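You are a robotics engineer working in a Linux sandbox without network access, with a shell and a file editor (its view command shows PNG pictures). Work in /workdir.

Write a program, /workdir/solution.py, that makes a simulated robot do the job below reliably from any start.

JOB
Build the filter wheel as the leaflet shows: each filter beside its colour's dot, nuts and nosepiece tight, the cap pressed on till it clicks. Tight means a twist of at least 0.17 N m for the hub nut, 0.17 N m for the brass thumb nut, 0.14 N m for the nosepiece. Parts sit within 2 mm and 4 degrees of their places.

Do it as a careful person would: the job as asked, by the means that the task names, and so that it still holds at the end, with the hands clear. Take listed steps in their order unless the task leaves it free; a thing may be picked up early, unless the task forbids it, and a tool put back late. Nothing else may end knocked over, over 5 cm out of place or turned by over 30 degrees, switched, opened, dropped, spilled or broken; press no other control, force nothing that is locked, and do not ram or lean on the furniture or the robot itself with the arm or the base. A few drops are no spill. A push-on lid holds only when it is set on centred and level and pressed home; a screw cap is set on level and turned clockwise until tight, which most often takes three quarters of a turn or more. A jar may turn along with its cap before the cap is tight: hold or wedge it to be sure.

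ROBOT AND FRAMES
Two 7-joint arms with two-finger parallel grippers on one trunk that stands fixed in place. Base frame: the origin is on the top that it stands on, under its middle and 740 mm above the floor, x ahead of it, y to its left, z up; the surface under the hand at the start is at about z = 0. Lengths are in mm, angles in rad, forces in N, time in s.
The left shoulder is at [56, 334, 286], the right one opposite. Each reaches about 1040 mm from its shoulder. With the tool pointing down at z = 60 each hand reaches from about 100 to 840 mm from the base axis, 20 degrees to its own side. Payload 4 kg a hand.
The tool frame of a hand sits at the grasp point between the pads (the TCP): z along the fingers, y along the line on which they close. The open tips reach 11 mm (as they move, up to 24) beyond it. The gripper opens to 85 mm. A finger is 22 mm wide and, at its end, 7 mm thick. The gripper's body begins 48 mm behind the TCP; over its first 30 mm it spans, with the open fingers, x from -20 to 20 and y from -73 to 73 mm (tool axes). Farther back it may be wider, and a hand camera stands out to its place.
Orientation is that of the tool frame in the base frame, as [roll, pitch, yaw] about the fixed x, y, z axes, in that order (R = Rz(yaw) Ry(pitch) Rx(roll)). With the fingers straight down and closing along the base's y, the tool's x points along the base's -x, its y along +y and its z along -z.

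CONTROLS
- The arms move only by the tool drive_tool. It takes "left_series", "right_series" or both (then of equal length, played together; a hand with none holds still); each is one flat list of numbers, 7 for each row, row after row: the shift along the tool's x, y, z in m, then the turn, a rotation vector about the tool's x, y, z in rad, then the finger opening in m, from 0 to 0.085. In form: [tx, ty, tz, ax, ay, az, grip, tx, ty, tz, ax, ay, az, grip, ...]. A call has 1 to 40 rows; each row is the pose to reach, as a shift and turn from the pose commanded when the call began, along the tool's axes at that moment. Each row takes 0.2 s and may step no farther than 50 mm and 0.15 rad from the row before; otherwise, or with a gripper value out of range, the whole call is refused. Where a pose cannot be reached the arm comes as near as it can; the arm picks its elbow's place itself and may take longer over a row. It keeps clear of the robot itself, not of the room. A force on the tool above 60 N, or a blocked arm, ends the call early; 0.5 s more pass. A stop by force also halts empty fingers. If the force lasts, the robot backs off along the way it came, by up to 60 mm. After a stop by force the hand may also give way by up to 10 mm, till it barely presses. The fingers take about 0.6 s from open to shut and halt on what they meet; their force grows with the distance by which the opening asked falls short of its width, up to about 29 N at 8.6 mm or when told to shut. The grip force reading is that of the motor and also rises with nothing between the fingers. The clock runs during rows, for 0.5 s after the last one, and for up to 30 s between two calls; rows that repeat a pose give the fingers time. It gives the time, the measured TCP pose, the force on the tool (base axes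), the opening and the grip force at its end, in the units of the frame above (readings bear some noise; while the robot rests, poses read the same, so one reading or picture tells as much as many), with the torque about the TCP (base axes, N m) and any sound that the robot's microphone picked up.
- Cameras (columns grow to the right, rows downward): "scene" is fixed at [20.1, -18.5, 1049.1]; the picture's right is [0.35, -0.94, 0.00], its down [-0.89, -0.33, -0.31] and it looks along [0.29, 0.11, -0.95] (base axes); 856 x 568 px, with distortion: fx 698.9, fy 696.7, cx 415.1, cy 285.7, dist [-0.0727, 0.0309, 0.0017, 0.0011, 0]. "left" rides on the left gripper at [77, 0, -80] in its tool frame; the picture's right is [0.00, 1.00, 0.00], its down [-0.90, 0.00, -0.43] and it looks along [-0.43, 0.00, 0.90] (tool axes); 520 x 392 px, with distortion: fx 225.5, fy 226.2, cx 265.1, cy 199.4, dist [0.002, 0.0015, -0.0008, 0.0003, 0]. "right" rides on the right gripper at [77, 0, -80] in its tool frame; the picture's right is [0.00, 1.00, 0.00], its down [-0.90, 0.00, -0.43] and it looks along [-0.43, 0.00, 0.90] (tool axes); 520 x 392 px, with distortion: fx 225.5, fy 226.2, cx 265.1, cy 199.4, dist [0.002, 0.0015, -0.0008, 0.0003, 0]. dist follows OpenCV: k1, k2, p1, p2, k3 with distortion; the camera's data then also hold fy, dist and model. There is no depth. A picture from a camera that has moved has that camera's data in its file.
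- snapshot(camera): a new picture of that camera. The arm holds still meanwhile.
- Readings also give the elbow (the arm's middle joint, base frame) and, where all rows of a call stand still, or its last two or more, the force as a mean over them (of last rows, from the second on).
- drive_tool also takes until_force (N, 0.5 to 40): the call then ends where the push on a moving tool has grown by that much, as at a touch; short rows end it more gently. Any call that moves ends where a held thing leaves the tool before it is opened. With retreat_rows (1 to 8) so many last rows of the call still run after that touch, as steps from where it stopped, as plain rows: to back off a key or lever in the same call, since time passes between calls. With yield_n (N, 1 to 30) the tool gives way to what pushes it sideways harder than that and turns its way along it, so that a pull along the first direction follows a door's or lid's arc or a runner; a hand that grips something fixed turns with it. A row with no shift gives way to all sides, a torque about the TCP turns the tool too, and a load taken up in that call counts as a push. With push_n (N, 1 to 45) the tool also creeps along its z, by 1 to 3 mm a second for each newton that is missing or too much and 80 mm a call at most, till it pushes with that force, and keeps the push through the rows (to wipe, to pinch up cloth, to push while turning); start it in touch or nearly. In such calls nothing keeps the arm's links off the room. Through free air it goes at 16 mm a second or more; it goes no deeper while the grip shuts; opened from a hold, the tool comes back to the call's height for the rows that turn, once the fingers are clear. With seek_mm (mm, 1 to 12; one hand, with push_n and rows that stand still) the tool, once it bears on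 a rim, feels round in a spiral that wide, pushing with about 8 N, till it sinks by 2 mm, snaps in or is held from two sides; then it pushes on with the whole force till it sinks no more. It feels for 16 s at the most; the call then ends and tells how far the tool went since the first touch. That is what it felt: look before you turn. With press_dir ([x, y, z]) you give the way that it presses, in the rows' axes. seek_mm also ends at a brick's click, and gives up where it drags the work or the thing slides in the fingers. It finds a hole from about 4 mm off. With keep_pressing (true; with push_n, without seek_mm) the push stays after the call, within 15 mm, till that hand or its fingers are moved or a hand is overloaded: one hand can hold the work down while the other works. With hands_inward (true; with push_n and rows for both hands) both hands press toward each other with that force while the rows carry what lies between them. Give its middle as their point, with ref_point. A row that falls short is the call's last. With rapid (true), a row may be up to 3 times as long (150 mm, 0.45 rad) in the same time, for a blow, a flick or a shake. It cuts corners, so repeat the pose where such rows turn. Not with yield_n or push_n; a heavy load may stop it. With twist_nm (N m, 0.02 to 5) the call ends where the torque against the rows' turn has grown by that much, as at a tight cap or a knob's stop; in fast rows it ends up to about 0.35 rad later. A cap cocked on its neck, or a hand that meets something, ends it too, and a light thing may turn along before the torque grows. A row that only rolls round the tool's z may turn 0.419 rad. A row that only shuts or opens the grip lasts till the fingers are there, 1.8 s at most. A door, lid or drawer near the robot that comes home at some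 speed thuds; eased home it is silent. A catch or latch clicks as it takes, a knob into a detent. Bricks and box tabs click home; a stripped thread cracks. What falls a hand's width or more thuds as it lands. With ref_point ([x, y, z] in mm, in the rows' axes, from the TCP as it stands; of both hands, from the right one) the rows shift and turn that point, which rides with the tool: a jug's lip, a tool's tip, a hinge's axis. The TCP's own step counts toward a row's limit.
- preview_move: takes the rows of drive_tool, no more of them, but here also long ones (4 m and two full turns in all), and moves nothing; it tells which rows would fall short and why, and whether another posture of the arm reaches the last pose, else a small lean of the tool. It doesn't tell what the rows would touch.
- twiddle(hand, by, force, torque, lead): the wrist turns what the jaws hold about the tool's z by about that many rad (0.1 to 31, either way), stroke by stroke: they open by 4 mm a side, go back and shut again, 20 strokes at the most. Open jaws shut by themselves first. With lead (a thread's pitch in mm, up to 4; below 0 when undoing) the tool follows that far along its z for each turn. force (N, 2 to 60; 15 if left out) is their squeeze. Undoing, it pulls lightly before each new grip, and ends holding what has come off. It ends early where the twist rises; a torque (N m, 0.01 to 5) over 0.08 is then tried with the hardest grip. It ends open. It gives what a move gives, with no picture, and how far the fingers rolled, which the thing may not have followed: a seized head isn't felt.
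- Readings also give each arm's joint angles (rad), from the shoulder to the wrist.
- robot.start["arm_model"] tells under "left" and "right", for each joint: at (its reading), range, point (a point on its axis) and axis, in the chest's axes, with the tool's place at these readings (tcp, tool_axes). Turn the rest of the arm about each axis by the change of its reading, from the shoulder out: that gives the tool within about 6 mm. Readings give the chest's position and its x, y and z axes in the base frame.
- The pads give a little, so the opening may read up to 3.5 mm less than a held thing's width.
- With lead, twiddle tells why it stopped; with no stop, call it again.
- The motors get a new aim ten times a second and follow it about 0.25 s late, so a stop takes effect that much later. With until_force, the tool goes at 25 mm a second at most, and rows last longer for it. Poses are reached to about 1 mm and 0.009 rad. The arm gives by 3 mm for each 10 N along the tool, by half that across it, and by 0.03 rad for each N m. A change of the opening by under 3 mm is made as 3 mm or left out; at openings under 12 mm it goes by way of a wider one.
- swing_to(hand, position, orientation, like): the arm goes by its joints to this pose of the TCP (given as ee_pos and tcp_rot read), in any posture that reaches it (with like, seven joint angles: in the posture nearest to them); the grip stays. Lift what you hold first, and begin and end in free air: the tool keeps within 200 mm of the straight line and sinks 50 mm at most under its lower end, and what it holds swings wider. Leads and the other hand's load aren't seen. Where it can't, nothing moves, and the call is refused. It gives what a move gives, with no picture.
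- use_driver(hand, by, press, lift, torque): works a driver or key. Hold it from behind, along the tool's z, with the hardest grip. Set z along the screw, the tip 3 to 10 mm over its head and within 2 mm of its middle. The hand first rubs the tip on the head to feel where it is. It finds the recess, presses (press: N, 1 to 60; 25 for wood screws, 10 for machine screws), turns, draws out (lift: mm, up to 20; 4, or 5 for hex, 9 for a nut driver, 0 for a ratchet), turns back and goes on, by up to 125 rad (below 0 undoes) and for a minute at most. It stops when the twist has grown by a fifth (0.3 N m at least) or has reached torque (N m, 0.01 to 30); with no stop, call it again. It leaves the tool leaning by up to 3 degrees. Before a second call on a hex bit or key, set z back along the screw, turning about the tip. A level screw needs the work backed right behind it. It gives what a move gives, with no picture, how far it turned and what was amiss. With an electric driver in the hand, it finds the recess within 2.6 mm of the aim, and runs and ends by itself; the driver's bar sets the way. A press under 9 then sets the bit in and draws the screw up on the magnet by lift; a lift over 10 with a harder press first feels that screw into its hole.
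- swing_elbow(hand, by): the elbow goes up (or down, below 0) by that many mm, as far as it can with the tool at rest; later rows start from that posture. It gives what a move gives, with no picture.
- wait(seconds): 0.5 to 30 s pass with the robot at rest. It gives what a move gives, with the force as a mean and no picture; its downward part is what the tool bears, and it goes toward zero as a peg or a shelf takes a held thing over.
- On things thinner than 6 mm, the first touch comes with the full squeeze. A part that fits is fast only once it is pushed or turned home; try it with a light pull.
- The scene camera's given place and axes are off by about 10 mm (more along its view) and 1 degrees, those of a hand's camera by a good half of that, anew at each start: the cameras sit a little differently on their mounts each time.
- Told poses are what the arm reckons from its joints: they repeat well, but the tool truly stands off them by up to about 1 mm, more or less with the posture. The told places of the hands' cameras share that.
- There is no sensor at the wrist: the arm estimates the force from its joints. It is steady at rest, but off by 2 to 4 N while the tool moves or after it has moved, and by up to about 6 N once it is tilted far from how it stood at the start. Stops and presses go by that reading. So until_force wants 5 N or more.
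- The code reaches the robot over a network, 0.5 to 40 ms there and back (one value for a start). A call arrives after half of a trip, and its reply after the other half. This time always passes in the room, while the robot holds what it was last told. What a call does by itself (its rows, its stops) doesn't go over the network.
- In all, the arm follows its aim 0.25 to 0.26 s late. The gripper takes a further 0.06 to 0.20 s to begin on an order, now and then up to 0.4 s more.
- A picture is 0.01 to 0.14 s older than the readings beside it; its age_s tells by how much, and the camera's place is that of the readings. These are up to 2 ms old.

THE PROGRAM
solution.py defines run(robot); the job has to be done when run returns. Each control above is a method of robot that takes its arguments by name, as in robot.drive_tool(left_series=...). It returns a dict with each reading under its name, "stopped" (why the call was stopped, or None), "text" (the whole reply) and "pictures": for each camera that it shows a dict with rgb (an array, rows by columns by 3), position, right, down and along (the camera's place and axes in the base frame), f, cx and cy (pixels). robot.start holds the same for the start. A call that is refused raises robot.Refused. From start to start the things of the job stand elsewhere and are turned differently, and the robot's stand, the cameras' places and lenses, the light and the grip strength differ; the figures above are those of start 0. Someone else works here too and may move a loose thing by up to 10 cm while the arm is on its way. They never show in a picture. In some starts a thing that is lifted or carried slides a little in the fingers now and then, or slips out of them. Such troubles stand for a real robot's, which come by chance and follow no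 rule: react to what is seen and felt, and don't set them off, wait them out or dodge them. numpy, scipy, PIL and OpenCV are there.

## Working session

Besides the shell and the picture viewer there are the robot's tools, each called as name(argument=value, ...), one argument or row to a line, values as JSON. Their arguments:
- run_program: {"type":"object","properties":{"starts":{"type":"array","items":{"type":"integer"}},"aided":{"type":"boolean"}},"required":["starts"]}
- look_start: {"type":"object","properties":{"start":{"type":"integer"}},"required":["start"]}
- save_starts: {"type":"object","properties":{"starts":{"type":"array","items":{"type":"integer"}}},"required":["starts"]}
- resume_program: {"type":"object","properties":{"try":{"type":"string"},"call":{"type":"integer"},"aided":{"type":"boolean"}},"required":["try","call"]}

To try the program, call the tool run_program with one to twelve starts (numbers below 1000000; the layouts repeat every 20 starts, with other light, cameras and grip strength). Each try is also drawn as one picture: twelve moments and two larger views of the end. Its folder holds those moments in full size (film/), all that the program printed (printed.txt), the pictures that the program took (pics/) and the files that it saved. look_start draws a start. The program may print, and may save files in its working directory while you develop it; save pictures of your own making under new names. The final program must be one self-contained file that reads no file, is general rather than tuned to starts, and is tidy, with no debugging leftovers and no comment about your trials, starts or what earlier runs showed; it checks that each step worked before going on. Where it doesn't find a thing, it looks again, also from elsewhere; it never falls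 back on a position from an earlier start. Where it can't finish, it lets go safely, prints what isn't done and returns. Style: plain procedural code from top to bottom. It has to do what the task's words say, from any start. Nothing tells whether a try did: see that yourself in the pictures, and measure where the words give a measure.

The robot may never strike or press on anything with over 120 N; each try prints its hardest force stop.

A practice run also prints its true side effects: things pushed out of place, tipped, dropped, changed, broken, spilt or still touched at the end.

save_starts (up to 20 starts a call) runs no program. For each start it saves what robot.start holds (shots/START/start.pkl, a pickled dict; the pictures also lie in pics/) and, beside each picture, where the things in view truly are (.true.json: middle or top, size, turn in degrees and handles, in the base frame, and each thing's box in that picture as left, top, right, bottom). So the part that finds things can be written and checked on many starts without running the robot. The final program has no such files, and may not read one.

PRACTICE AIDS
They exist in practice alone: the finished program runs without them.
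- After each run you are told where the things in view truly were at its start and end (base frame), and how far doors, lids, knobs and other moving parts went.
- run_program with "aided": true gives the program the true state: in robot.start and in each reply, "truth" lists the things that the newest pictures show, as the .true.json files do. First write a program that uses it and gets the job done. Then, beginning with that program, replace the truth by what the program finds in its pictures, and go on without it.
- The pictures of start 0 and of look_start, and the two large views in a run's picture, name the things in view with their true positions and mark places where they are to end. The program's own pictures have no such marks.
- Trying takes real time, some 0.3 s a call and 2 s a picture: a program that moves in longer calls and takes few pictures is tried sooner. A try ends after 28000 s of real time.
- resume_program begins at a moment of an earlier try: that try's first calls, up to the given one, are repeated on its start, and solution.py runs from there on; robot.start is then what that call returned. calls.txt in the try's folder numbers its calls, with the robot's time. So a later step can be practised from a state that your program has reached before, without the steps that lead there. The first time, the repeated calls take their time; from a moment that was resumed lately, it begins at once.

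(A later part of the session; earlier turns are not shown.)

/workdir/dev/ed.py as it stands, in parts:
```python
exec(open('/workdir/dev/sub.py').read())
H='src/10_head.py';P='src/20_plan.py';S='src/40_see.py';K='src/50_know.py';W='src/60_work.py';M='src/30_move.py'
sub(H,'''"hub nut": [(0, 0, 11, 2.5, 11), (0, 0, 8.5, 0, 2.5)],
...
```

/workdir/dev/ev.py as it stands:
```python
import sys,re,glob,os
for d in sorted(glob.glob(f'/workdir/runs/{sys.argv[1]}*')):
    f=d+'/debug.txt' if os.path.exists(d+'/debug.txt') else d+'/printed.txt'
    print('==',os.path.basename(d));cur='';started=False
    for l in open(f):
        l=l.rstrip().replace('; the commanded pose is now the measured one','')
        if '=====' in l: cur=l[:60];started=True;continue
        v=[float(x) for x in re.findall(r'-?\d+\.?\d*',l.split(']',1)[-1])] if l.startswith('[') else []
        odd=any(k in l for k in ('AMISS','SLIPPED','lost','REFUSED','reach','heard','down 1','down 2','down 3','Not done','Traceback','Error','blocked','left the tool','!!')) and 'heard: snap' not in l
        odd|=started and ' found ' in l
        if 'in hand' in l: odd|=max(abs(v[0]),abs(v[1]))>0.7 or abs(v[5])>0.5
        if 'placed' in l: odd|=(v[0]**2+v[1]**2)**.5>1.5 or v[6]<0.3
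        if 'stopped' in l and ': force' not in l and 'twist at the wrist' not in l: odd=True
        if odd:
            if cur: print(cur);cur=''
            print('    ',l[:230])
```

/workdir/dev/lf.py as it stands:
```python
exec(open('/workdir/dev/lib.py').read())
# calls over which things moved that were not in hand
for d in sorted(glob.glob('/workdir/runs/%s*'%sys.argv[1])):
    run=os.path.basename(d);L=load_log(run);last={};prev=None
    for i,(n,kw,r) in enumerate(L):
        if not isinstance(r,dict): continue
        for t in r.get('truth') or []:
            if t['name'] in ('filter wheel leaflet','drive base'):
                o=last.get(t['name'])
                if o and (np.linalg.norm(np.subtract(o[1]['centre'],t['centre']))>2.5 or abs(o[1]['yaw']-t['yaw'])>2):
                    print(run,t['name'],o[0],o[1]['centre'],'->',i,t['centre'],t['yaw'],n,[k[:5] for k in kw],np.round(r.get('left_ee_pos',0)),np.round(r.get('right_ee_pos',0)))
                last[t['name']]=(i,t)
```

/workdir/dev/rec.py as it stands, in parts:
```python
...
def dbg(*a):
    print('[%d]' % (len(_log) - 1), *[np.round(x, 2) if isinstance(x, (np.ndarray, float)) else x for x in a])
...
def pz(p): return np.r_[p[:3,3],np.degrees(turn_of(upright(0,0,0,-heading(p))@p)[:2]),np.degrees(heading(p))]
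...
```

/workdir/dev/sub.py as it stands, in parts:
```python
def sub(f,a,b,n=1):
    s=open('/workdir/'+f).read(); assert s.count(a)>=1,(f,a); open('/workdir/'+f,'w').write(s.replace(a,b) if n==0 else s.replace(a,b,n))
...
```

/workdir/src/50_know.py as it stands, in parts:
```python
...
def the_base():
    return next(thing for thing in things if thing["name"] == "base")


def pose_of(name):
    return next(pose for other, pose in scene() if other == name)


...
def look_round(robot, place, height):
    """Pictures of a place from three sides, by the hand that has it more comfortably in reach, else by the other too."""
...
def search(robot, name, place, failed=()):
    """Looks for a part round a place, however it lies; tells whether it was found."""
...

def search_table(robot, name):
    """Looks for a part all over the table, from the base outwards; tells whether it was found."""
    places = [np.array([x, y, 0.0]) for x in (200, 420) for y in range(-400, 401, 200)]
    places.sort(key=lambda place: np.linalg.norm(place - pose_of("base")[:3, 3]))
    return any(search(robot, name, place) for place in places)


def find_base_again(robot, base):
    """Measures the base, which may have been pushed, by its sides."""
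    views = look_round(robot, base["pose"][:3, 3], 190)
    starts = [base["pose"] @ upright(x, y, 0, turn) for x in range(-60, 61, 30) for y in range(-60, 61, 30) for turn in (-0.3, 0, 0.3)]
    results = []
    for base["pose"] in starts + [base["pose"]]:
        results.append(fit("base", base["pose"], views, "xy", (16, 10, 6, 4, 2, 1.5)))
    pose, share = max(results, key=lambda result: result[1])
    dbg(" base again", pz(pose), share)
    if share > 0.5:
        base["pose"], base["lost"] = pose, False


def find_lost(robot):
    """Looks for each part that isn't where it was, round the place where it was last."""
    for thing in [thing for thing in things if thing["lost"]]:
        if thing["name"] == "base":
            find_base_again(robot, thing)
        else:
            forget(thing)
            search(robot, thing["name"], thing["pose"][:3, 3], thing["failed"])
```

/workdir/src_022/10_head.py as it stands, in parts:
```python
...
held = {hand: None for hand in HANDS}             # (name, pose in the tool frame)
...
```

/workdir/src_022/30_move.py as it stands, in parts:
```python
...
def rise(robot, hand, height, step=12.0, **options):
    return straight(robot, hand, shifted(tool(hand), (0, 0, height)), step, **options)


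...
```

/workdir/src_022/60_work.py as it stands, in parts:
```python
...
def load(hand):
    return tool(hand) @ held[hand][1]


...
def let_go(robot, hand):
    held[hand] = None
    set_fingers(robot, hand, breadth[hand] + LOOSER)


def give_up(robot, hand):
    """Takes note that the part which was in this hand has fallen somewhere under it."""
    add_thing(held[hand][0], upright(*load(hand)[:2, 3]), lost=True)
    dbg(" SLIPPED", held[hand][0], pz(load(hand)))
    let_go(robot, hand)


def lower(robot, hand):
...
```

```bash
cd /workdir && for s in 90 91 92 93 94 95; do echo == $s; grep -E "DROPPED|TRUE|SEARCHED|rescue|!!|turned|SLIPPED|AMISS|base again|REFUSED|Not done|heard" runs/023_start$s/debug.txt | cut -c1-170; done
```

```text
== 90
[60] DROPPED
[60]  SLIPPED carousel [ 296.25   69.57   27.12   -0.3     0.21 -148.02]
[63] TRUE carousel [([316.0, 91.0, 20.0], 11)]
[71] SEARCHED carousel True (array([316. ,  91.2,  18.9]), 10)
[71] ===== rescue carousel right width 22.0 twist 0.57 lean -15.0 grasp [ 0.94  0.   32.2 ] (np.float64(4.505040522384907), np.float64(0.0)) spot [250.47 281.52  44.17]
[80]   turned True True [ 1.34  1.1   0.21  0.88 -0.19  1.25  0.09]
[87] TRUE carousel [([250.0, 280.0, 9.0], 0)]
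[94] SEARCHED carousel True (array([249.9, 280.3,   9. ]), 0)
[125] DROPPED
[125]  SLIPPED red filter [215.13  34.25  34.15  -0.23   0.   -26.18]
[128] TRUE red filter [([195.0, 79.0, 8.0], 0)]
[143] SEARCHED red filter True (array([195. ,  79.2,   8.2]), 0)
[362]  AMISS
[403] DROPPED
[403]  SLIPPED nosepiece [267.69  16.18  54.68   0.27   0.31 -98.32]
[407] TRUE nosepiece [([284.0, 29.0, 69.0], 0)]
[423] SEARCHED nosepiece False False
[426] TRUE nosepiece [([284.0, 29.0, 69.0], 0)]
[444] SEARCHED nosepiece False False
[447] TRUE nosepiece [([284.0, 29.0, 69.0], 0)]
[462] SEARCHED nosepiece False False
[465] TRUE nosepiece [([284.0, 29.0, 69.0], 0)]
[473] SEARCHED nosepiece False False
[475] TRUE nosepiece [([284.0, 29.0, 69.0], 0)]
[482] SEARCHED nosepiece False False
[484] TRUE nosepiece [([284.0, 29.0, 69.0], 0)]
[491] SEARCHED nosepiece False False
[494] TRUE nosepiece [([284.0, 29.0, 69.0], 0)]
[502] SEARCHED nosepiece False False
[505] TRUE nosepiece [([284.0, 29.0, 69.0], 0)]
[512] SEARCHED nosepiece False False
[515] TRUE nosepiece [([284.0, 29.0, 69.0], 0)]
[525] SEARCHED nosepiece False False
[528] TRUE nosepiece [([284.0, 29.0, 69.0], 0)]
[535] SEARCHED nosepiece False False
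[537] TRUE nosepiece [([284.0, 29.0, 69.0], 0)]
[544] SEARCHED nosepiece False False
Not done: nosepiece, cap
== 91
[51] DROPPED
[51]  SLIPPED carousel [ 264.17  206.05   26.32   -0.17   -0.2  -145.92]
[54] TRUE carousel [([271.0, 223.0, 26.0], 1)]
[62] SEARCHED carousel True (array([270.5, 222.7,  26. ]), 1)
[62] ===== rescue carousel right width 22.0 twist 0.3 lean 0.0 grasp [-0.2  -0.05 32.23] (np.float64(-0.9599919540052502), np.float64(0.0)) spot [349.85 219.69  44.49]
[71]   turned True True [ 1.18  0.98  0.22  1.15 -0.22  1.01  0.14]
[78] TRUE carousel [([351.0, 221.0, 9.0], 0)]
[85] SEARCHED carousel True (array([350.6, 220.9,   9. ]), 0)
[246] DROPPED
[246]  SLIPPED keeper [ 212.74   24.27   48.44    0.34   -0.16 -168.05]
[249] TRUE keeper [([218.0, -7.0, 16.0], 10)]
[257] SEARCHED keeper True (array([217.4,  -6.6,  15.2]), 10)
[257] ===== rescue keeper right width 22.0 twist 0.16 lean 0.0 grasp [ 1.36  0.   30.12] (np.float64(9.751883150858506), np.float64(0.0)) spot [211.8  -56.69  41.92]
[266]   turned True True [ 1.08  0.6   0.02  2.12 -0.01  0.59  0.02]
[273] TRUE keeper [([209.0, -60.0, 7.0], 0)]
[281] SEARCHED keeper True (array([209.5, -60.1,   6.5]), 0)
[353] DROPPED
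[353]  SLIPPED thumb nut [303.32 135.39  54.05  -0.01  -0.18  24.01]
[356] TRUE thumb nut [([331.0, 125.0, 11.0], 90), ([153.0, 135.0, 58.0], 0)]
[373] SEARCHED thumb nut True (array([329.8, 124.8,  10.5]), 88)
[373] ===== rescue thumb nut right width 22.0 twist -1.43 lean -15.0 grasp [-11.67   0.    22.52] (np.float64(-60.0), np.float64(13.381350731558825)) spot [400.82 108.06 
[382]   turned True True [ 0.88  1.06 -0.02  2.34  0.02 -1.31  0.02]
[389] TRUE thumb nut [([410.0, 118.0, 6.0], 0), ([153.0, 135.0, 58.0], 0)]
[405] SEARCHED thumb nut True (array([409. , 118.5,   6. ]), 0)
   #434 drive_tool t=843.3 heard: thud
[434] DROPPED
[434]  SLIPPED nosepiece [ 247.72  202.17   77.47    0.13    0.53 -107.49]
[437] TRUE nosepiece [([258.0, 207.0, 20.0], 0)]
[452] SEARCHED nosepiece True (array([257.7, 207.1,  20. ]), 0)
[485] DROPPED
[485]  SLIPPED cap [215.19  79.97  73.48  -0.29   0.03  38.9 ]
[488] TRUE cap [([215.0, 59.0, 53.0], 0)]
[504] SEARCHED cap True (array([214.2,  59.6,  51.8]), 2)
[504] ===== rescue cap left width 38.0 twist 0.27 lean 0.0 grasp [ 0.29 -0.08 27.89] (np.float64(2.392378043061472), np.float64(0.0)) spot [210.34 -20.8   40.09]
[512]   turned True True [ 1.07  0.63 -0.13  2.02  0.14  0.53 -0.13]
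[519] TRUE cap [([210.0, -21.0, 7.0], 0)]
[536] SEARCHED cap True (array([209.6, -21. ,   7. ]), 0)
== 92
[52]  AMISS
[136] DROPPED
[136]  SLIPPED yellow filter [250.84  49.34  28.81   0.14   0.25 -27.96]
[139] TRUE yellow filter [([251.0, 50.0, 32.0], 5)]
[154] SEARCHED yellow filter True (array([251.3,  49.5,  31.3]), 4)
[154] ===== rescue yellow filter left width 28.0 twist -0.08 lean 0.0 grasp [ 0.21  0.78 30.59] (np.float64(1.1147886110715095), np.float64(0.0)) spot [390.4   -0.15  43.
[161]   turned True True [ 0.83  0.72  0.08  1.76 -0.08  0.68  0.08]
[168] TRUE yellow filter [([389.0, -1.0, 8.0], 0)]
[185] SEARCHED yellow filter True (array([390.6,  -1.4,   8.2]), 0)
[241] DROPPED
[241]  SLIPPED blue filter [185.77  38.51  33.83  -0.06  -0.06 -58.38]
[244] TRUE blue filter [([156.0, 53.0, 8.0], 180)]
[262] SEARCHED blue filter True (array([156.4,  52.3,   8.1]), 179)
[262] ===== rescue blue filter right width 28.0 twist 0.59 lean -35.0 grasp [ 1.95  0.04 12.98] (np.float64(-60.0), np.float64(85.78163952068363)) spot [166.02 199.95  33
[270]   turned True True [ 1.47  1.07  0.14  2.38  0.04 -1.35 -0.12]
[277] TRUE blue filter [([169.0, 221.0, 14.0], 90)]
[293] SEARCHED blue filter True (array([169. , 221.7,  12.3]), 89)
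[293] ===== rescue blue filter right width 28.0 twist -0.03 lean -0.0 grasp [-10.75   0.    18.13] (np.float64(-60.0), np.float64(28.58939095409248)) spot [167.22 205.99 
[302]   turned True True [ 1.46  1.05  0.12  2.37  0.03 -1.32 -0.11]
[309] TRUE blue filter [([168.0, 213.0, 8.0], 0)]
[324] SEARCHED blue filter True (array([168.1, 213. ,   8.2]), 0)
[378] DROPPED
[378]  SLIPPED keeper [303.15  43.02  69.    -0.06  -0.1   63.72]
[382] TRUE keeper [([355.0, 38.0, 22.0], 16)]
[391] SEARCHED keeper True (array([355.7,  38. ,  21.1]), 16)
[391] ===== rescue keeper left width 22.0 twist 0.5 lean -15.0 grasp [-4.16  0.   28.23] (np.float64(-1.1440848444426757), np.float64(0.0)) spot [373.13 158.23  40.31]
[399]   turned True True [ 0.55  0.57  0.07  2.17 -0.11  0.38  0.12]
[406] TRUE keeper [([369.0, 160.0, 7.0], 0)]
[414] SEARCHED keeper True (array([370.2, 160.5,   6.5]), 0)
[425]  SLIPPED keeper [226.6  118.56  45.84  -0.53   0.02  61.86]
[428] TRUE keeper [([245.0, 140.0, 18.0], 12)]
[436] SEARCHED keeper True (array([245.5, 139.9,  17.6]), 12)
[436] ===== rescue keeper right width 22.0 twist 0.01 lean 0.0 grasp [-1.62  0.   30.07] (np.float64(-11.696099290399184), np.float64(0.0)) spot [288.22 195.86  41.77]
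[445]   turned True True [ 1.11  0.8  -0.08  1.61  0.1   0.52 -0.07]
[452] TRUE keeper [([289.0, 200.0, 7.0], 0)]
[459] SEARCHED keeper True (array([290. , 199.9,   6.5]), 0)
[471]  AMISS
[525] DROPPED
[525]  SLIPPED cover [203.14 -24.22  69.38  -0.04   0.16  63.91]
[528] TRUE cover [([196.0, -35.0, 48.0], 24)]
[536] SEARCHED cover True (array([197.3, -35.9,  47.5]), 25)
[536] ===== rescue cover left width 34.0 twist -0.86 lean -35.0 grasp [ 6.84 -0.   60.97] (np.float64(10.302572575973638), np.float64(0.0)) spot [ 170.87 -184.08   73.21]
[545]   turned True True [ 1.49  0.88  0.27  1.31 -0.21  1.16  0.16]
[553] TRUE cover [([169.0, -180.0, 24.0], 0)]
[564] SEARCHED cover True (array([ 170. , -180.5,   24.2]), 0)
== 93
[60] DROPPED
[60]  SLIPPED carousel [254.12 138.77  40.76  -0.11  -0.07 -80.89]
[64] TRUE carousel [([244.0, 161.0, 27.0], 1)]
[72] SEARCHED carousel True (array([243.3, 160.8,  26.6]), 1)
[72] ===== rescue carousel left width 22.0 twist 0.11 lean 0.0 grasp [ 0.3   0.   32.23] (np.float64(1.4481789884898904), np.float64(0.0)) spot [390.51 340.01  44.23]
[81]   turned True True [ 0.21  0.56  0.33  2.22 -0.41  0.44  0.43]
[88] TRUE carousel [([390.0, 340.0, 9.0], 0)]
[96] SEARCHED carousel True (array([389.9, 339.1,   9. ]), 0)
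[130] DROPPED
[130]  SLIPPED red filter [296.5   78.82  29.61  -0.06  -0.1    6.42]
[133] TRUE red filter [([297.0, 79.0, 30.0], 6)]
[150] SEARCHED red filter True (array([296.4,  78.8,  29.6]), 8)
[150] ===== rescue red filter left width 28.0 twist 0.39 lean 0.0 grasp [ 1.42  0.   32.52] (np.float64(7.614613792496612), np.float64(0.0)) spot [271.36 -62.56  44.43]
[158]   turned True True [ 1.04  0.76 -0.05  1.69  0.05  0.83 -0.03]
[165] TRUE red filter [([271.0, -60.0, 8.0], 0)]
[182] SEARCHED red filter True (array([270.5, -60.3,   8.2]), 0)
[212] DROPPED
[212]  SLIPPED orange filter [256.39  59.57  26.66  -0.08  -0.29   2.01]
[215] TRUE orange filter [([240.0, 96.0, 8.0], 0)]
[231] SEARCHED orange filter True (array([240.1,  96. ,   8.2]), 0)
[393] DROPPED
[393]  SLIPPED cover [301.18 131.54  69.53   0.08  -0.02 -83.35]
[396] TRUE cover [([290.0, 121.0, 50.0], 27)]
[404] SEARCHED cover True (array([289.8, 120.4,  49.5]), 27)
[404] ===== rescue cover left width 34.0 twist 0.17 lean 0.0 grasp [17.2  0.  53.5] (np.float64(25.0), np.float64(1.7164803829954458)) spot [337.69 299.    69.65]
[412]   turned True True [ 0.36  0.66  0.36  1.98 -0.21  0.98  0.26]
[419] TRUE cover [([331.0, 300.0, 24.0], 0)]
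[427] SEARCHED cover True (array([331. , 299.3,  24.2]), 0)
[478] DROPPED
[478]  SLIPPED thumb nut [312.61   1.69  55.03   0.12  -0.12  15.53]
[481] TRUE thumb nut [([315.0, -26.0, 6.0], 0), ([345.0, 13.0, 58.0], 0)]
[501] SEARCHED thumb nut True (array([315.3, -26.2,   6. ]), 0)
[532] DROPPED
[532]  SLIPPED nosepiece [288.23 175.47  25.78  -0.01  -0.42 -13.41]
[535] TRUE nosepiece [([296.0, 186.0, 20.0], 0)]
[551] SEARCHED nosepiece True (array([296.2, 184.7,  20. ]), 0)
[555] TRUE nosepiece [([296.0, 186.0, 20.0], 0)]
[571] SEARCHED nosepiece True (array([295.5, 185. ,  20. ]), 0)
== 94
[335] DROPPED
[335]  SLIPPED cap [ 247.43 -181.83   32.79   -0.41    0.06   36.21]
[338] TRUE cap [([251.0, -193.0, 17.0], 36)]
[354] SEARCHED cap True (array([ 251.3, -193.1,   15.9]), 36)
[354] ===== rescue cap left width 38.0 twist -0.93 lean -0.0 grasp [-8.07 -0.   22.59] (np.float64(-35.5015863554757), np.float64(0.0)) spot [ 188.55 -233.61   37.02]
[363]   turned True True [ 1.33  0.78 -0.02  2.03 -0.03 -0.28  0.04]
[371] TRUE cap [([189.0, -239.0, 7.0], 0)]
[385] SEARCHED cap True (array([ 188.8, -239.7,    7. ]), 0)
== 95
[119]  AMISS
[269] DROPPED
[269]  SLIPPED green filter [318.09 -18.86  26.46   0.05   0.21 -27.5 ]
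[272] TRUE green filter [([294.0, -6.0, 8.0], 0)]
[289] SEARCHED green filter True (array([294.7,  -6.3,   8.2]), 0)
[385] DROPPED
[385]  SLIPPED thumb nut [369.99  62.5   58.81   0.11   0.39  68.64]
[388] TRUE thumb nut [([365.0, 42.0, 52.0], 0), ([326.0, 20.0, 58.0], 0)]
[405] SEARCHED thumb nut True (array([365. ,  42.2,  50.9]), 1)
[405] ===== rescue thumb nut left width 22.0 twist 0.72 lean 0.0 grasp [ 3.92 -0.02 28.24] (np.float64(-0.5695116090824188), np.float64(0.0)) spot [247.72  43.53  40.22]
[413]   turned True True [ 1.02  0.56  0.04  2.21 -0.04  0.36  0.06]
[420] TRUE thumb nut [([250.0, 40.0, 6.0], 0), ([326.0, 20.0, 58.0], 0)]
[437] SEARCHED thumb nut True (array([250.6,  40.1,   6. ]), 0)
```

```bash
cd /workdir && python3 dev/lf.py 023; awk '/^\[3[5-9][0-9]\]|^\[4[0-2][0-9]\]|#3[5-9][0-9]|#4[0-2][0-9]/' runs/023_start90/debug.txt | cut -c1-200; python3 dev/ev.py 023 | grep -B2 -A1 AMISS
```

```text
023_start90 drive base 404 [272.0, -24.0, 31.0] -> 405 [282.0, -10.0, 31.0] 177.0 drive_tool ['left_'] [291. 491. 340.] [ 339. -410.  340.]
   #350 drive_tool t=628.5 stopped in row 9 (right hand): force
[350]  set down [410.09  -0.05  -0.32   0.01   0.06  90.18] -0.33
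[352] ===== thumb nut right 1.19 lean 0.0 twist -0.24 spot None
[354]  look1 [409.97  -0.12   0.     0.     0.    90.18] 0.93
[356]    z thumb nut [410.12  -0.39  -0.44] 0.0
[356]  look2 [410.23  -0.34  -0.22   0.     0.    90.18] 0.8
[358]  shut thumb nut 21.2 29.7
[362]  ref1 cover [ 272.68  -23.48   17.9     0.      0.   -173.82] 0.89
[362]    in hand [ 0.84 -1.14 -0.   -0.    0.   -0.  ] 0.81 21.2
[362]  AMISS
   #364 drive_tool t=648.1 stopped in row 8 (right hand): force
[364]  set down [ 330.33 -139.55    1.38    0.25    0.14  126.17] 1.34
[366] ===== thumb nut left 1.37 lean 0.0 twist -0.15 spot None
[369]  look1 [ 330.82 -140.17    0.      0.      0.    126.17] 0.93
[371]    z thumb nut [ 330.77 -140.28    1.2 ] 0.0
[371]  look2 [ 330.59 -140.18    0.6     0.      0.    126.17] 0.79
[373]  shut thumb nut 22.0 30.0
[377]  ref1 cover [ 272.48  -23.04   17.9     0.      0.   -173.73] 0.82
[377]    in hand [-0.04 -0.04  0.   -0.    0.    0.  ] 0.76 22.0
[379]    z cover [272.2  -23.11  17.43] 17.9
[379]  ref2 cover [ 272.3   -23.08   17.67    0.      0.   -173.71] 0.78
[379]    in hand [-0.01 -0.06  0.    0.    0.    0.  ] 0.65 22.0
[383]    lined up 3 [  0.5   -0.31   8.33   0.28  -0.07 -44.83]
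   #384 drive_tool t=678.9 stopped in row 9 (left hand): force
[384]  down 0 [ -0.23   0.19   1.93   0.33  -0.09 -44.83] [-0.1, -1.6, 1.3]
[389]  placed thumb nut [-0.32 -0.13  1.34  0.    0.    0.  ] 0.78
[389] state kept
[389] ===== nosepiece left 0.5 lean 0.0 twist 0.13 spot None
[392]  look1 [468.2 390.    0.    0.    0.    0. ] 0.66
[394]    z nosepiece [468.22 390.08   0.17] 0.0
[394]  look2 [468.19 390.07   0.08   0.     0.     0.  ] 0.72
[396]  shut nosepiece 31.6 30.4
[400]  ref1 cover [ 272.4  -23.3   17.9    0.     0.  -173.4] 0.82
[400]    in hand [-0.02 -0.    0.   -0.    0.    0.  ] 0.82 31.6
[402]    z cover [272.51 -23.11  18.11] 17.9
[402]  ref2 cover [ 272.5   -23.11   18.01    0.      0.   -173.31] 0.79
[402]    in hand [-0.   -0.02  0.    0.    0.    0.  ] 0.82 31.6
[403] DROPPED
[403]  SLIPPED nosepiece [267.69  16.18  54.68   0.27   0.31 -98.32]
[404] state kept
[407] TRUE nosepiece [([284.0, 29.0, 69.0], 0)]
[416]   candidate nosepiece [283.76  29.79  69.64] 1.48 0.76 162.66
[423]   examined nosepiece [282.76  36.62  69.14] 158.97 -26.95
[423] SEARCHED nosepiece False False
[423] state kept
[423] state kept
[426] TRUE nosepiece [([284.0, 29.0, 69.0], 0)]
[352] ===== thumb nut right 1.19 lean 0.0 twist -0.24 spot N
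     [362]    in hand [ 0.84 -1.14 -0.   -0.    0.   -0.  ] 0.81 21.2
     [362]  AMISS
[389] ===== nosepiece left 0.5 lean 0.0 twist 0.13 spot None
--
[39] ===== carousel left 4.64 lean 0.0 twist 0.9 spot None
     [52]    in hand [-0.91  0.42  0.    0.   -0.   -4.13] 0.29 22.0
     [52]  AMISS
[102] ===== orange filter left 3.87 lean 0.0 twist 0.11 spot
--
[461] ===== keeper left 1.37 lean 0.0 twist -0.33 spot None
     [471]    in hand [-1.81 -2.53  0.    0.   -0.    0.62] 0.19 21.2
     [471]  AMISS
[515] ===== cover right 1.17 lean 0.0 twist 0.7 spot None
--
[107] ===== red filter right 6.5 lean 0.0 twist -1.44 spot N
     [119]    in hand [ 2.52  0.07  0.   -0.    0.   -0.  ] 0.4 27.6
     [119]  AMISS
[259] ===== green filter right 4.37 lean 0.0 twist -0.33 spo
```

```bash
cd /workdir && cat > /tmp/e.py <<'E'
exec(open('/workdir/dev/sub.py').read())
sub('src/60_work.py','''    """Takes note that the part which was in this hand has fallen somewhere under it."""''','''    """Takes note that the part which was in this hand has fallen somewhere under it, and draws the fingers clear."""''')
sub('src/60_work.py','''    dbg(" SLIPPED", held[hand][0], pz(load(hand)))
    let_go(robot, hand)
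''','''    dbg(" SLIPPED", held[hand][0], pz(load(hand)))
    let_go(robot, hand)
    rise(robot, hand, 40)
''')
s=open('src/50_know.py').read()
i=s.index('def search_table');j=s.index('def find_base_again');k=s.index('def find_lost')
s=s[:i]+s[j:k].replace('def find_base_again(robot, base):','def find_base_again(robot):').replace('    views = look_round(robot, base','    base = the_base()\n    views = look_round(robot, base')+'''def search_table(robot, name):
    """Looks for a part all over the table, from the base outwards; tells whether it was found."""
    find_base_again(robot)
    middle = pose_of("base")[:3, 3]
    places = [middle] + [np.array([x, y, 0.0]) for x in (200, 420) for y in range(-400, 401, 200)]
    return any(search(robot, name, place) for place in sorted(places, key=lambda place: np.linalg.norm(place - middle)))


'''+s[k:].replace('find_base_again(robot, thing)','find_base_again(robot)')
open('src/50_know.py','w').write(s)
E
python3 /tmp/e.py; sed -n '/^def find_base_again/,$p' src/50_know.py; ./mk.sh src/[1-6]*.py dev/rec.py
```

```text
def find_base_again(robot):
    """Measures the base, which may have been pushed, by its sides."""
    base = the_base()
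    views = look_round(robot, base["pose"][:3, 3], 190)
    starts = [base["pose"] @ upright(x, y, 0, turn) for x in range(-60, 61, 30) for y in range(-60, 61, 30) for turn in (-0.3, 0, 0.3)]
    results = []
    for base["pose"] in starts + [base["pose"]]:
        results.append(fit("base", base["pose"], views, "xy", (16, 10, 6, 4, 2, 1.5)))
    pose, share = max(results, key=lambda result: result[1])
    dbg(" base again", pz(pose), share)
    if share > 0.5:
        base["pose"], base["lost"] = pose, False


def search_table(robot, name):
    """Looks for a part all over the table, from the base outwards; tells whether it was found."""
    find_base_again(robot)
    middle = pose_of("base")[:3, 3]
    places = [middle] + [np.array([x, y, 0.0]) for x in (200, 420) for y in range(-400, 401, 200)]
    return any(search(robot, name, place) for place in sorted(places, key=lambda place: np.linalg.norm(place - middle)))


def find_lost(robot):
    """Looks for each part that isn't where it was, round the place where it was last."""
    for thing in [thing for thing in things if thing["lost"]]:
        if thing["name"] == "base":
            find_base_again(robot)
        else:
            forget(thing)
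            search(robot, thing["name"], thing["pose"][:3, 3], thing["failed"])
ok 1755 lines
```

run_program(
  starts=[96,97,98,99,100,101,102,103],
  aided=true,
)

```text
start 96: the program ran to its end; ended at 1352 s after 642 calls; force stops 2, the hardest at 68 N; side effects: none; picture: runs/024_start96/film.png
truly, at the start (base frame, mm): drive base middle [245.0, 9.0, 31.0], turned 164.0 degrees; filter carousel middle [454.0, 193.0, 9.0], turned -87.0 degrees; red filter middle [242.0, 218.0, 8.0], turned -100.0 degrees; orange filter middle [294.0, 188.0, 8.0], turned 72.0 degrees; yellow filter middle [380.0, 352.0, 8.0], turned 61.0 degrees; green filter middle [234.0, 144.0, 8.0], turned 35.0 degrees; blue filter middle [242.0, 271.0, 8.0], turned 173.0 degrees; purple filter middle [360.0, 205.0, 8.0], turned -73.0 degrees; black keeper plate middle [268.0, -175.0, 7.0], turned -84.0 degrees; red wheel cover middle [459.0, -21.0, 24.0], turned 81.0 degrees; hub nut middle [162.0, -249.0, 6.0], turned -117.0 degrees; brass thumb nut middle [364.0, -197.0, 6.0], turned 108.0 degrees; brass thumb nut middle [286.0, -367.0, 6.0], turned 22.0 degrees; nosepiece middle [498.0, 315.0, 20.0], turned 133.0 degrees; yellow dust cap middle [401.0, -309.0, 7.0], turned -34.0 degrees; filter wheel leaflet middle [649.0, 67.0, 133.0], turned -89.0 degrees
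truly, at the end (base frame, mm): drive base middle [239.0, -88.0, 31.0], turned 150.0 degrees; filter carousel middle [239.0, -88.0, 29.0], turned 150.0 degrees; red filter middle [259.0, -53.0, 29.0], turned -161.0 degrees; orange filter middle [219.0, -53.0, 29.0], turned 56.0 degrees; yellow filter middle [199.0, -87.0, 29.0], turned -33.0 degrees; green filter middle [218.0, -122.0, 29.0], turned 66.0 degrees; blue filter middle [258.0, -122.0, 30.0], turned 129.0 degrees; purple filter middle [279.0, -88.0, 29.0], turned -118.0 degrees; black keeper plate middle [239.0, -88.0, 45.0], turned 147.0 degrees; red wheel cover middle [459.0, -21.0, 24.0], turned 81.0 degrees; hub nut middle [239.0, -88.0, 61.0], turned -145.0 degrees; brass thumb nut middle [364.0, -197.0, 6.0], turned 108.0 degrees; brass thumb nut middle [286.0, -367.0, 6.0], turned 22.0 degrees; nosepiece middle [498.0, 315.0, 20.0], turned 133.0 degrees; yellow dust cap middle [401.0, -309.0, 7.0], turned -34.0 degrees
Not done: hub nut, cover, thumb nut, thumb nut, nosepiece, cap
cpu 141.0

start 97: the program ran to its end; ended at 2441 s after 1064 calls; force stops 6, the hardest at 74 N; side effects: none; picture: runs/024_start97/film.png
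truly, at the start (base frame, mm): drive base middle [378.0, -53.0, 31.0], turned -54.0 degrees; filter carousel middle [408.0, 143.0, 9.0], turned -73.0 degrees; red filter middle [197.0, 188.0, 8.0], turned -83.0 degrees; orange filter middle [221.0, -49.0, 8.0], turned 0.0 degrees; yellow filter middle [410.0, 258.0, 8.0], turned 98.0 degrees; green filter middle [192.0, 129.0, 8.0], turned 39.0 degrees; blue filter middle [273.0, 343.0, 8.0], turned 150.0 degrees; purple filter middle [291.0, 185.0, 8.0], turned -115.0 degrees; red wheel cover middle [398.0, -263.0, 24.0], turned -94.0 degrees; hub nut middle [252.0, -386.0, 6.0], turned 79.0 degrees; brass thumb nut middle [295.0, -243.0, 6.0], turned -75.0 degrees; brass thumb nut middle [299.0, -431.0, 6.0], turned -79.0 degrees; nosepiece middle [497.0, 290.0, 20.0], turned 58.0 degrees; yellow dust cap middle [492.0, -393.0, 7.0], turned 9.0 degrees; filter wheel leaflet middle [609.0, -50.0, 133.0], turned -90.0 degrees
truly, at the end (base frame, mm): drive base middle [211.0, -162.0, 31.0], turned -74.0 degrees; filter carousel middle [211.0, -162.0, 29.0], turned -72.0 degrees; red filter middle [173.0, -174.0, 29.0], turned -141.0 degrees; orange filter middle [203.0, -201.0, 29.0], turned -13.0 degrees; yellow filter middle [241.0, -189.0, 29.0], turned 85.0 degrees; green filter middle [249.0, -150.0, 29.0], turned 105.0 degrees; blue filter middle [220.0, -122.0, 29.0], turned 103.0 degrees; purple filter middle [181.0, -135.0, 29.0], turned -157.0 degrees; black keeper plate middle [211.0, -162.0, 45.0], turned -74.0 degrees; red wheel cover middle [398.0, -263.0, 24.0], turned -94.0 degrees; hub nut middle [211.0, -162.0, 61.0], turned 120.0 degrees; brass thumb nut middle [295.0, -243.0, 6.0], turned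 -75.0 degrees; brass thumb nut middle [299.0, -431.0, 6.0], turned -79.0 degrees; nosepiece middle [497.0, 290.0, 20.0], turned 58.0 degrees; yellow dust cap middle [492.0, -393.0, 7.0], turned 9.0 degrees
Not done: hub nut, cover, thumb nut, thumb nut, nosepiece, cap
cpu 402.6

start 98: the program ran to its end; ended at 2493 s after 923 calls; force stops 4, the hardest at 74 N; side effects: none; picture: runs/024_start98/film.png
truly, at the start (base frame, mm): drive base middle [336.0, -9.0, 31.0], turned 171.0 degrees; filter carousel middle [419.0, 201.0, 9.0], turned -119.0 degrees; red filter middle [270.0, 282.0, 8.0], turned 135.0 degrees; orange filter middle [201.0, 70.0, 8.0], turned -75.0 degrees; yellow filter middle [452.0, 356.0, 8.0], turned 50.0 degrees; blue filter middle [176.0, 321.0, 8.0], turned -78.0 degrees; purple filter middle [240.0, 158.0, 8.0], turned -103.0 degrees; black keeper plate middle [196.0, -190.0, 7.0], turned 18.0 degrees; red wheel cover middle [419.0, -231.0, 24.0], turned -89.0 degrees; hub nut middle [307.0, -228.0, 6.0], turned -105.0 degrees; brass thumb nut middle [311.0, -289.0, 6.0], turned 115.0 degrees; brass thumb nut middle [334.0, -398.0, 6.0], turned 125.0 degrees; nosepiece middle [356.0, 426.0, 20.0], turned -113.0 degrees; yellow dust cap middle [414.0, -452.0, 7.0], turned 27.0 degrees; filter wheel leaflet middle [609.0, 0.0, 133.0], turned -90.0 degrees
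truly, at the end (base frame, mm): drive base middle [343.0, 405.0, 31.0], turned -145.0 degrees; red wheel cover middle [343.0, 405.0, 42.0], turned -145.0 degrees; brass thumb nut middle [284.0, 363.0, 52.0], turned -152.0 degrees; brass thumb nut middle [401.0, 447.0, 52.0], turned 169.0 degrees; nosepiece middle [320.0, 438.0, 69.0], turned -83.0 degrees; yellow dust cap middle [414.0, -452.0, 7.0], turned 27.0 degrees
Not done: nosepiece, cap
cpu 254.8

start 99: the program ran to its end; ended at 2808 s after 1202 calls; force stops 10, the hardest at 118 N; side effects: none; picture: runs/024_start99/film.png
truly, at the start (base frame, mm): drive base middle [307.0, 57.0, 31.0], turned 23.0 degrees; filter carousel middle [471.0, 246.0, 9.0], turned -74.0 degrees; red filter middle [153.0, 214.0, 8.0], turned 179.0 degrees; orange filter middle [335.0, 202.0, 8.0], turned -146.0 degrees; yellow filter middle [477.0, 355.0, 8.0], turned 79.0 degrees; green filter middle [231.0, 208.0, 8.0], turned -54.0 degrees; blue filter middle [345.0, 373.0, 8.0], turned 122.0 degrees; purple filter middle [319.0, 258.0, 8.0], turned -131.0 degrees; black keeper plate middle [201.0, -143.0, 7.0], turned 105.0 degrees; red wheel cover middle [433.0, -144.0, 24.0], turned -91.0 degrees; hub nut middle [237.0, -333.0, 6.0], turned -124.0 degrees; brass thumb nut middle [338.0, -292.0, 6.0], turned -68.0 degrees; brass thumb nut middle [312.0, -343.0, 6.0], turned -104.0 degrees; nosepiece middle [383.0, 436.0, 20.0], turned 14.0 degrees; yellow dust cap middle [488.0, -341.0, 7.0], turned 48.0 degrees; filter wheel leaflet middle [659.0, 50.0, 133.0], turned -90.0 degrees
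truly, at the end (base frame, mm): drive base middle [306.0, -86.0, 31.0], turned 30.0 degrees; filter carousel middle [306.0, -86.0, 29.0], turned 33.0 degrees; red filter middle [329.0, -119.0, 29.0], turned 82.0 degrees; orange filter middle [346.0, -83.0, 29.0], turned 172.0 degrees; yellow filter middle [325.0, -50.0, 29.0], turned 49.0 degrees; green filter middle [285.0, -52.0, 29.0], turned -96.0 degrees; blue filter middle [267.0, -88.0, 29.0], turned 66.0 degrees; purple filter middle [289.0, -122.0, 29.0], turned -143.0 degrees; black keeper plate middle [306.0, -85.0, 45.0], turned 26.0 degrees; red wheel cover middle [444.0, -157.0, 24.0], turned -91.0 degrees; hub nut middle [306.0, -86.0, 61.0], turned 63.0 degrees; brass thumb nut middle [338.0, -292.0, 6.0], turned -68.0 degrees; brass thumb nut middle [312.0, -343.0, 6.0], turned -104.0 degrees; nosepiece middle [383.0, 436.0, 20.0], turned 14.0 degrees; yellow dust cap middle [488.0, -341.0, 7.0], turned 48.0 degrees
Not done: hub nut, cover, thumb nut, thumb nut, nosepiece, cap
cpu 507.9

start 100: the program ran to its end; ended at 1602 s after 719 calls; force stops 2, the hardest at 85 N; side effects: none; picture: runs/024_start100/film.png
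truly, at the start (base frame, mm): drive base middle [413.0, 75.0, 31.0], turned 7.0 degrees; filter carousel middle [448.0, 281.0, 9.0], turned -66.0 degrees; orange filter middle [331.0, 207.0, 8.0], turned 76.0 degrees; yellow filter middle [300.0, 408.0, 8.0], turned -97.0 degrees; green filter middle [216.0, 222.0, 8.0], turned -153.0 degrees; blue filter middle [233.0, 335.0, 8.0], turned 31.0 degrees; purple filter middle [301.0, 276.0, 8.0], turned 107.0 degrees; black keeper plate middle [228.0, -321.0, 7.0], turned 101.0 degrees; red wheel cover middle [455.0, -143.0, 24.0], turned -87.0 degrees; hub nut middle [169.0, -148.0, 6.0], turned -63.0 degrees; brass thumb nut middle [317.0, -145.0, 6.0], turned -57.0 degrees; brass thumb nut middle [360.0, -242.0, 6.0], turned 9.0 degrees; nosepiece middle [403.0, 454.0, 20.0], turned 169.0 degrees; yellow dust cap middle [348.0, -317.0, 7.0], turned -149.0 degrees; filter wheel leaflet middle [652.0, 76.0, 133.0], turned -88.0 degrees
truly, at the end (base frame, mm): drive base middle [379.0, 143.0, 36.0], turned 58.0 degrees; black keeper plate middle [378.0, 143.0, 50.0], turned 58.0 degrees; red wheel cover middle [378.0, 142.0, 48.0], turned 58.0 degrees; brass thumb nut middle [416.0, 202.0, 69.0], turned 115.0 degrees; nosepiece middle [403.0, 454.0, 20.0], turned 169.0 degrees; yellow dust cap middle [348.0, -317.0, 7.0], turned -149.0 degrees
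Not done: thumb nut, thumb nut, nosepiece, cap
cpu 130.4

start 101: the program ran to its end; ended at 2193 s after 883 calls; force stops 5, the hardest at 84 N; side effects: none; picture: runs/024_start101/film.png
truly, at the start (base frame, mm): drive base middle [402.0, -40.0, 31.0], turned -76.0 degrees; filter carousel middle [443.0, 160.0, 9.0], turned 90.0 degrees; red filter middle [259.0, 152.0, 8.0], turned -121.0 degrees; orange filter middle [317.0, 111.0, 8.0], turned -12.0 degrees; yellow filter middle [293.0, 257.0, 8.0], turned 158.0 degrees; green filter middle [226.0, -69.0, 8.0], turned -137.0 degrees; blue filter middle [145.0, 115.0, 8.0], turned 26.0 degrees; purple filter middle [348.0, 245.0, 8.0], turned 128.0 degrees; black keeper plate middle [190.0, -223.0, 7.0], turned 165.0 degrees; red wheel cover middle [446.0, -249.0, 24.0], turned -91.0 degrees; brass thumb nut middle [290.0, -360.0, 6.0], turned -101.0 degrees; brass thumb nut middle [343.0, -385.0, 6.0], turned -82.0 degrees; nosepiece middle [394.0, 310.0, 20.0], turned 77.0 degrees; yellow dust cap middle [359.0, -503.0, 7.0], turned -143.0 degrees; filter wheel leaflet middle [650.0, -37.0, 133.0], turned -88.0 degrees
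truly, at the end (base frame, mm): drive base middle [437.0, 27.0, 31.0], turned -103.0 degrees; red filter middle [397.0, 35.0, 29.0], turned -148.0 degrees; black keeper plate middle [437.0, 26.0, 44.0], turned -103.0 degrees; red wheel cover middle [438.0, 27.0, 43.0], turned -103.0 degrees; brass thumb nut middle [453.0, 97.0, 57.0], turned -48.0 degrees; brass thumb nut middle [421.0, -44.0, 52.0], turned -39.0 degrees; nosepiece middle [394.0, 310.0, 20.0], turned 77.0 degrees; yellow dust cap middle [359.0, -503.0, 7.0], turned -143.0 degrees
Not done: thumb nut, nosepiece, cap
cpu 229.4

start 102: the program ran to its end; ended at 2200 s after 886 calls; force stops 0; side effects: none; picture: runs/024_start102/film.png
truly, at the start (base frame, mm): drive base middle [410.0, 36.0, 31.0], turned 3.0 degrees; filter carousel middle [429.0, 207.0, 9.0], turned -5.0 degrees; red filter middle [120.0, 139.0, 8.0], turned -117.0 degrees; orange filter middle [162.0, 1.0, 8.0], turned -85.0 degrees; yellow filter middle [182.0, 225.0, 8.0], turned -5.0 degrees; green filter middle [218.0, 142.0, 8.0], turned -82.0 degrees; blue filter middle [264.0, 261.0, 8.0], turned -154.0 degrees; purple filter middle [334.0, 175.0, 8.0], turned -92.0 degrees; black keeper plate middle [205.0, -180.0, 7.0], turned 43.0 degrees; red wheel cover middle [404.0, -190.0, 24.0], turned -99.0 degrees; hub nut middle [320.0, -353.0, 6.0], turned -109.0 degrees; brass thumb nut middle [178.0, -290.0, 6.0], turned 73.0 degrees; brass thumb nut middle [228.0, -469.0, 6.0], turned -98.0 degrees; nosepiece middle [407.0, 377.0, 20.0], turned 150.0 degrees; yellow dust cap middle [502.0, -352.0, 7.0], turned 71.0 degrees; filter wheel leaflet middle [609.0, 0.0, 133.0], turned -90.0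 degrees
truly, at the end (base frame, mm): drive base middle [465.0, 21.0, 31.0], turned 0.0 degrees; red wheel cover middle [466.0, 21.0, 42.0], turned 0.0 degrees; brass thumb nut middle [537.0, 21.0, 58.0], turned -75.0 degrees; brass thumb nut middle [408.0, 161.0, 6.0], turned -11.0 degrees; nosepiece middle [407.0, 377.0, 20.0], turned 150.0 degrees; yellow dust cap middle [502.0, -352.0, 7.0], turned 71.0 degrees
Not done: thumb nut, thumb nut, nosepiece, cap
cpu 142.1

start 103: the program ran to its end; ended at 1736 s after 604 calls; force stops 0; side effects: none; picture: runs/024_start103/film.png
truly, at the start (base frame, mm): drive base middle [358.0, 30.0, 31.0], turned -91.0 degrees; filter carousel middle [426.0, 301.0, 9.0], turned 168.0 degrees; red filter middle [93.0, 225.0, 8.0], turned -58.0 degrees; orange filter middle [280.0, 170.0, 8.0], turned 168.0 degrees; yellow filter middle [322.0, 260.0, 8.0], turned 49.0 degrees; green filter middle [206.0, 76.0, 8.0], turned 116.0 degrees; blue filter middle [254.0, 329.0, 8.0], turned 43.0 degrees; purple filter middle [192.0, 146.0, 8.0], turned -164.0 degrees; black keeper plate middle [162.0, -97.0, 7.0], turned -131.0 degrees; red wheel cover middle [407.0, -152.0, 24.0], turned -88.0 degrees; hub nut middle [349.0, -315.0, 6.0], turned -63.0 degrees; brass thumb nut middle [298.0, -192.0, 6.0], turned -24.0 degrees; brass thumb nut middle [222.0, -349.0, 6.0], turned -49.0 degrees; nosepiece middle [286.0, 384.0, 20.0], turned -10.0 degrees; yellow dust cap middle [416.0, -287.0, 7.0], turned 60.0 degrees; filter wheel leaflet middle [609.0, 50.0, 133.0], turned -90.0 degrees
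truly, at the end (base frame, mm): drive base middle [356.0, 31.0, 31.0], turned -90.0 degrees; red filter middle [316.0, 31.0, 30.0], turned 32.0 degrees; black keeper plate middle [356.0, 31.0, 44.0], turned -90.0 degrees; red wheel cover middle [356.0, 31.0, 42.0], turned -91.0 degrees; brass thumb nut middle [356.0, -41.0, 52.0], turned -18.0 degrees; brass thumb nut middle [356.0, 103.0, 52.0], turned -79.0 degrees; nosepiece middle [316.0, 32.0, 67.0], turned -32.0 degrees; yellow dust cap middle [316.0, 32.0, 83.0], turned 104.0 degrees
cpu 80.7
```

```bash
cd /workdir; awk '/===== hub nut/{f=1} f' runs/024_start96/debug.txt | head -70 | cut -c1-260; python3 dev/lf.py 024_start96 | head
```

```text
[219] ===== hub nut left 3.33 lean 0.0 twist 0.35 spot None
[222]  look1 [ 161.93 -249.16    0.      0.      0.      0.  ] 0.91
[224]    z hub nut [ 161.77 -249.24   -0.38] 0.0
[224]  look2 [ 161.79 -249.33   -0.19    0.      0.      0.  ] 0.9
[226]  shut hub nut 22.0 34.7
[230]  ref1 base [244.83   8.92   0.     0.     0.   163.66] 0.94
[230]    in hand [-0.36 -0.31  0.   -0.   -0.   -0.  ] 0.6 22.0
[232]    z base [244.81   8.91  -0.07] 0.0
[232]  ref2 base [244.81   8.91  -0.04   0.     0.   163.64] 0.96
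[232]    in hand [0.08 0.1  0.   0.   0.   0.  ] 0.73 22.0
[236]    lined up 3 [  -0.26    0.33   12.85   -0.1    -0.06 -165.13]
   #237 drive_tool t=394.7 stopped in row 9 (left hand): force
[237]  down 0 [  -0.07    0.38    6.25   -0.1    -0.06 -165.13] [-0.4, 0.3, -0.7]
   #238 twiddle t=417.9 fingers rolled: 6.283 | strokes: 3
   #239 drive_tool t=421.4 left hand out of reach, approached as far as the arm can: row 12 (row 12: joint 6, 7 at its end (1 is at the shoulder); short by 1.0 mm and 0.105 rad)
   REFUSED drive_tool row 1 steps farther than a row can; nothing moved
A move was refused: row 1 steps farther than a row can; nothing moved
   #242 drive_tool t=423.2 left hand out of reach, approached as far as the arm can: row 2 (row 2: joint 6, 7 at its end (1 is at the shoulder); short by 5.0 mm and 0.105 rad)
[253]  base again [255.17   3.18   0.     0.     0.   163.09] 0.97
[260]   candidate hub nut [255.35   2.32  60.56] 10.48 0.79 82.31
[268]   examined hub nut [255.14   3.08  60.85] 0.81 80.98
[268]   candidate hub nut [278.73  50.81  32.19] 86.22 0.67 27.47
[268]   candidate hub nut [239.06 -46.05  30.47] 75.19 0.78 26.05
[268] ===== rescue hub nut left width 22.0 twist 0.03 lean 0.0 grasp [ 0.1   0.   25.49] (np.float64(0.8105567432553603), np.float64(0.0)) spot [ 230.09 -120.24   37.48]
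[272]  shut hub nut 21.6 34.9
   #274 drive_tool t=520.5 stops so far: 1, the hardest at 68 N | stopped in row 13 (left hand): the force on the tool passed its limit at 68 N (the readings are from after the stop); the commanded pose is now the measured one
   #275 drive_tool t=521.9 stops so far: 2, the hardest at 68 N | stopped in row 5 (left hand): the force on the tool passed its limit at 66 N (the readings are from after the stop); the commanded pose is now the measured one
[275]   turned False False [ 1.21  0.68  0.05  1.71 -0.01  0.8   0.04]
   #276 drive_tool t=523.0 stops so far: 2, the hardest at 68 N | stopped in row 3 (left hand): force
   #277 drive_tool t=524.1 stops so far: 2, the hardest at 68 N | stopped in row 2 (left hand): force
[277]  set down [241.34 -94.33  48.38   2.19  -0.07 -10.64] 48.07
   #278 drive_tool t=525.7 stops so far: 2, the hardest at 68 N
   #279 drive_tool t=526.9 stops so far: 2, the hardest at 68 N
   #280 drive_tool t=528.2 stops so far: 2, the hardest at 68 N
   #281 drive_tool t=529.1 stops so far: 2, the hardest at 68 N
   #282 drive_tool t=535.5 stops so far: 2, the hardest at 68 N
   #283 drive_tool t=538.9 stops so far: 2, the hardest at 68 N
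   #284 drive_tool t=540.2 stops so far: 2, the hardest at 68 N
   #286 drive_tool t=544.0 stops so far: 2, the hardest at 68 N
   #288 drive_tool t=547.8 stops so far: 2, the hardest at 68 N
   #289 drive_tool t=551.2 stops so far: 2, the hardest at 68 N
[290]   candidate hub nut [177.77 -45.95  25.12] 115.56 0.35 -0.53
   #291 drive_tool t=560.3 stops so far: 2, the hardest at 68 N
   #293 drive_tool t=567.5 stops so far: 2, the hardest at 68 N
   #294 drive_tool t=569.1 stops so far: 2, the hardest at 68 N
   #296 drive_tool t=572.9 stops so far: 2, the hardest at 68 N
   #298 drive_tool t=576.7 stops so far: 2, the hardest at 68 N
   #299 drive_tool t=580.0 stops so far: 2, the hardest at 68 N
[301]   examined hub nut [169.89 -49.06  27.08] 86.56 -19.39
[301]   candidate hub nut [170.51 -52.6   14.41] 115.81 0.34 -1.33
   #302 drive_tool t=585.5 stops so far: 2, the hardest at 68 N
   #304 drive_tool t=589.5 stops so far: 2, the hardest at 68 N
   #307 drive_tool t=594.5 stops so far: 2, the hardest at 68 N
   #308 drive_tool t=597.9 stops so far: 2, the hardest at 68 N
[310]   examined hub nut [176.38 -53.05  24.68] 84.59 -17.07
[310]   candidate hub nut [234.64 -91.06   9.32] 60.0 0.31 -16.1
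   #311 drive_tool t=604.9 stops so far: 2, the hardest at 68 N
   #312 drive_tool t=608.2 stops so far: 2, the hardest at 68 N
   #313 drive_tool t=611.8 stops so far: 2, the hardest at 68 N
   #315 drive_tool t=615.6 stops so far: 2, the hardest at 68 N
   #317 drive_tool t=619.6 stops so far: 2, the hardest at 68 N
   #318 drive_tool t=623.0 stops so far: 2, the hardest at 68 N
[320]   examined hub nut [234.64 -91.06   9.32] 60.0 0
   #321 drive_tool t=628.2 stops so far: 2, the hardest at 68 N
   #322 drive_tool t=633.1 stops so far: 2, the hardest at 68 N
   #324 drive_tool t=636.9 stops so far: 2, the hardest at 68 N
   #326 drive_tool t=640.8 stops so far: 2, the hardest at 68 N
   #327 drive_tool t=644.2 stops so far: 2, the hardest at 68 N
[328]  base again [182.49 -55.91   0.     0.     0.   149.95] 0.32
   #329 drive_tool t=653.8 stops so far: 2, the hardest at 68 N
024_start96 drive base 242 [245.0, 9.0, 31.0] -> 243 [255.0, 3.0, 31.0] 163.0 swing_to ['hand', 'posit', 'like', 'orien'] [242.  10.  97.] [ 339. -409.  341.]
024_start96 drive base 272 [255.0, 3.0, 31.0] -> 273 [254.0, 3.0, 46.0] 163.0 drive_tool ['left_'] [254.   3.  96.] [ 339. -409.  341.]
024_start96 drive base 273 [254.0, 3.0, 46.0] -> 274 [239.0, -89.0, 31.0] 150.0 drive_tool ['left_'] [241. -97.  74.] [ 339. -409.  341.]
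```

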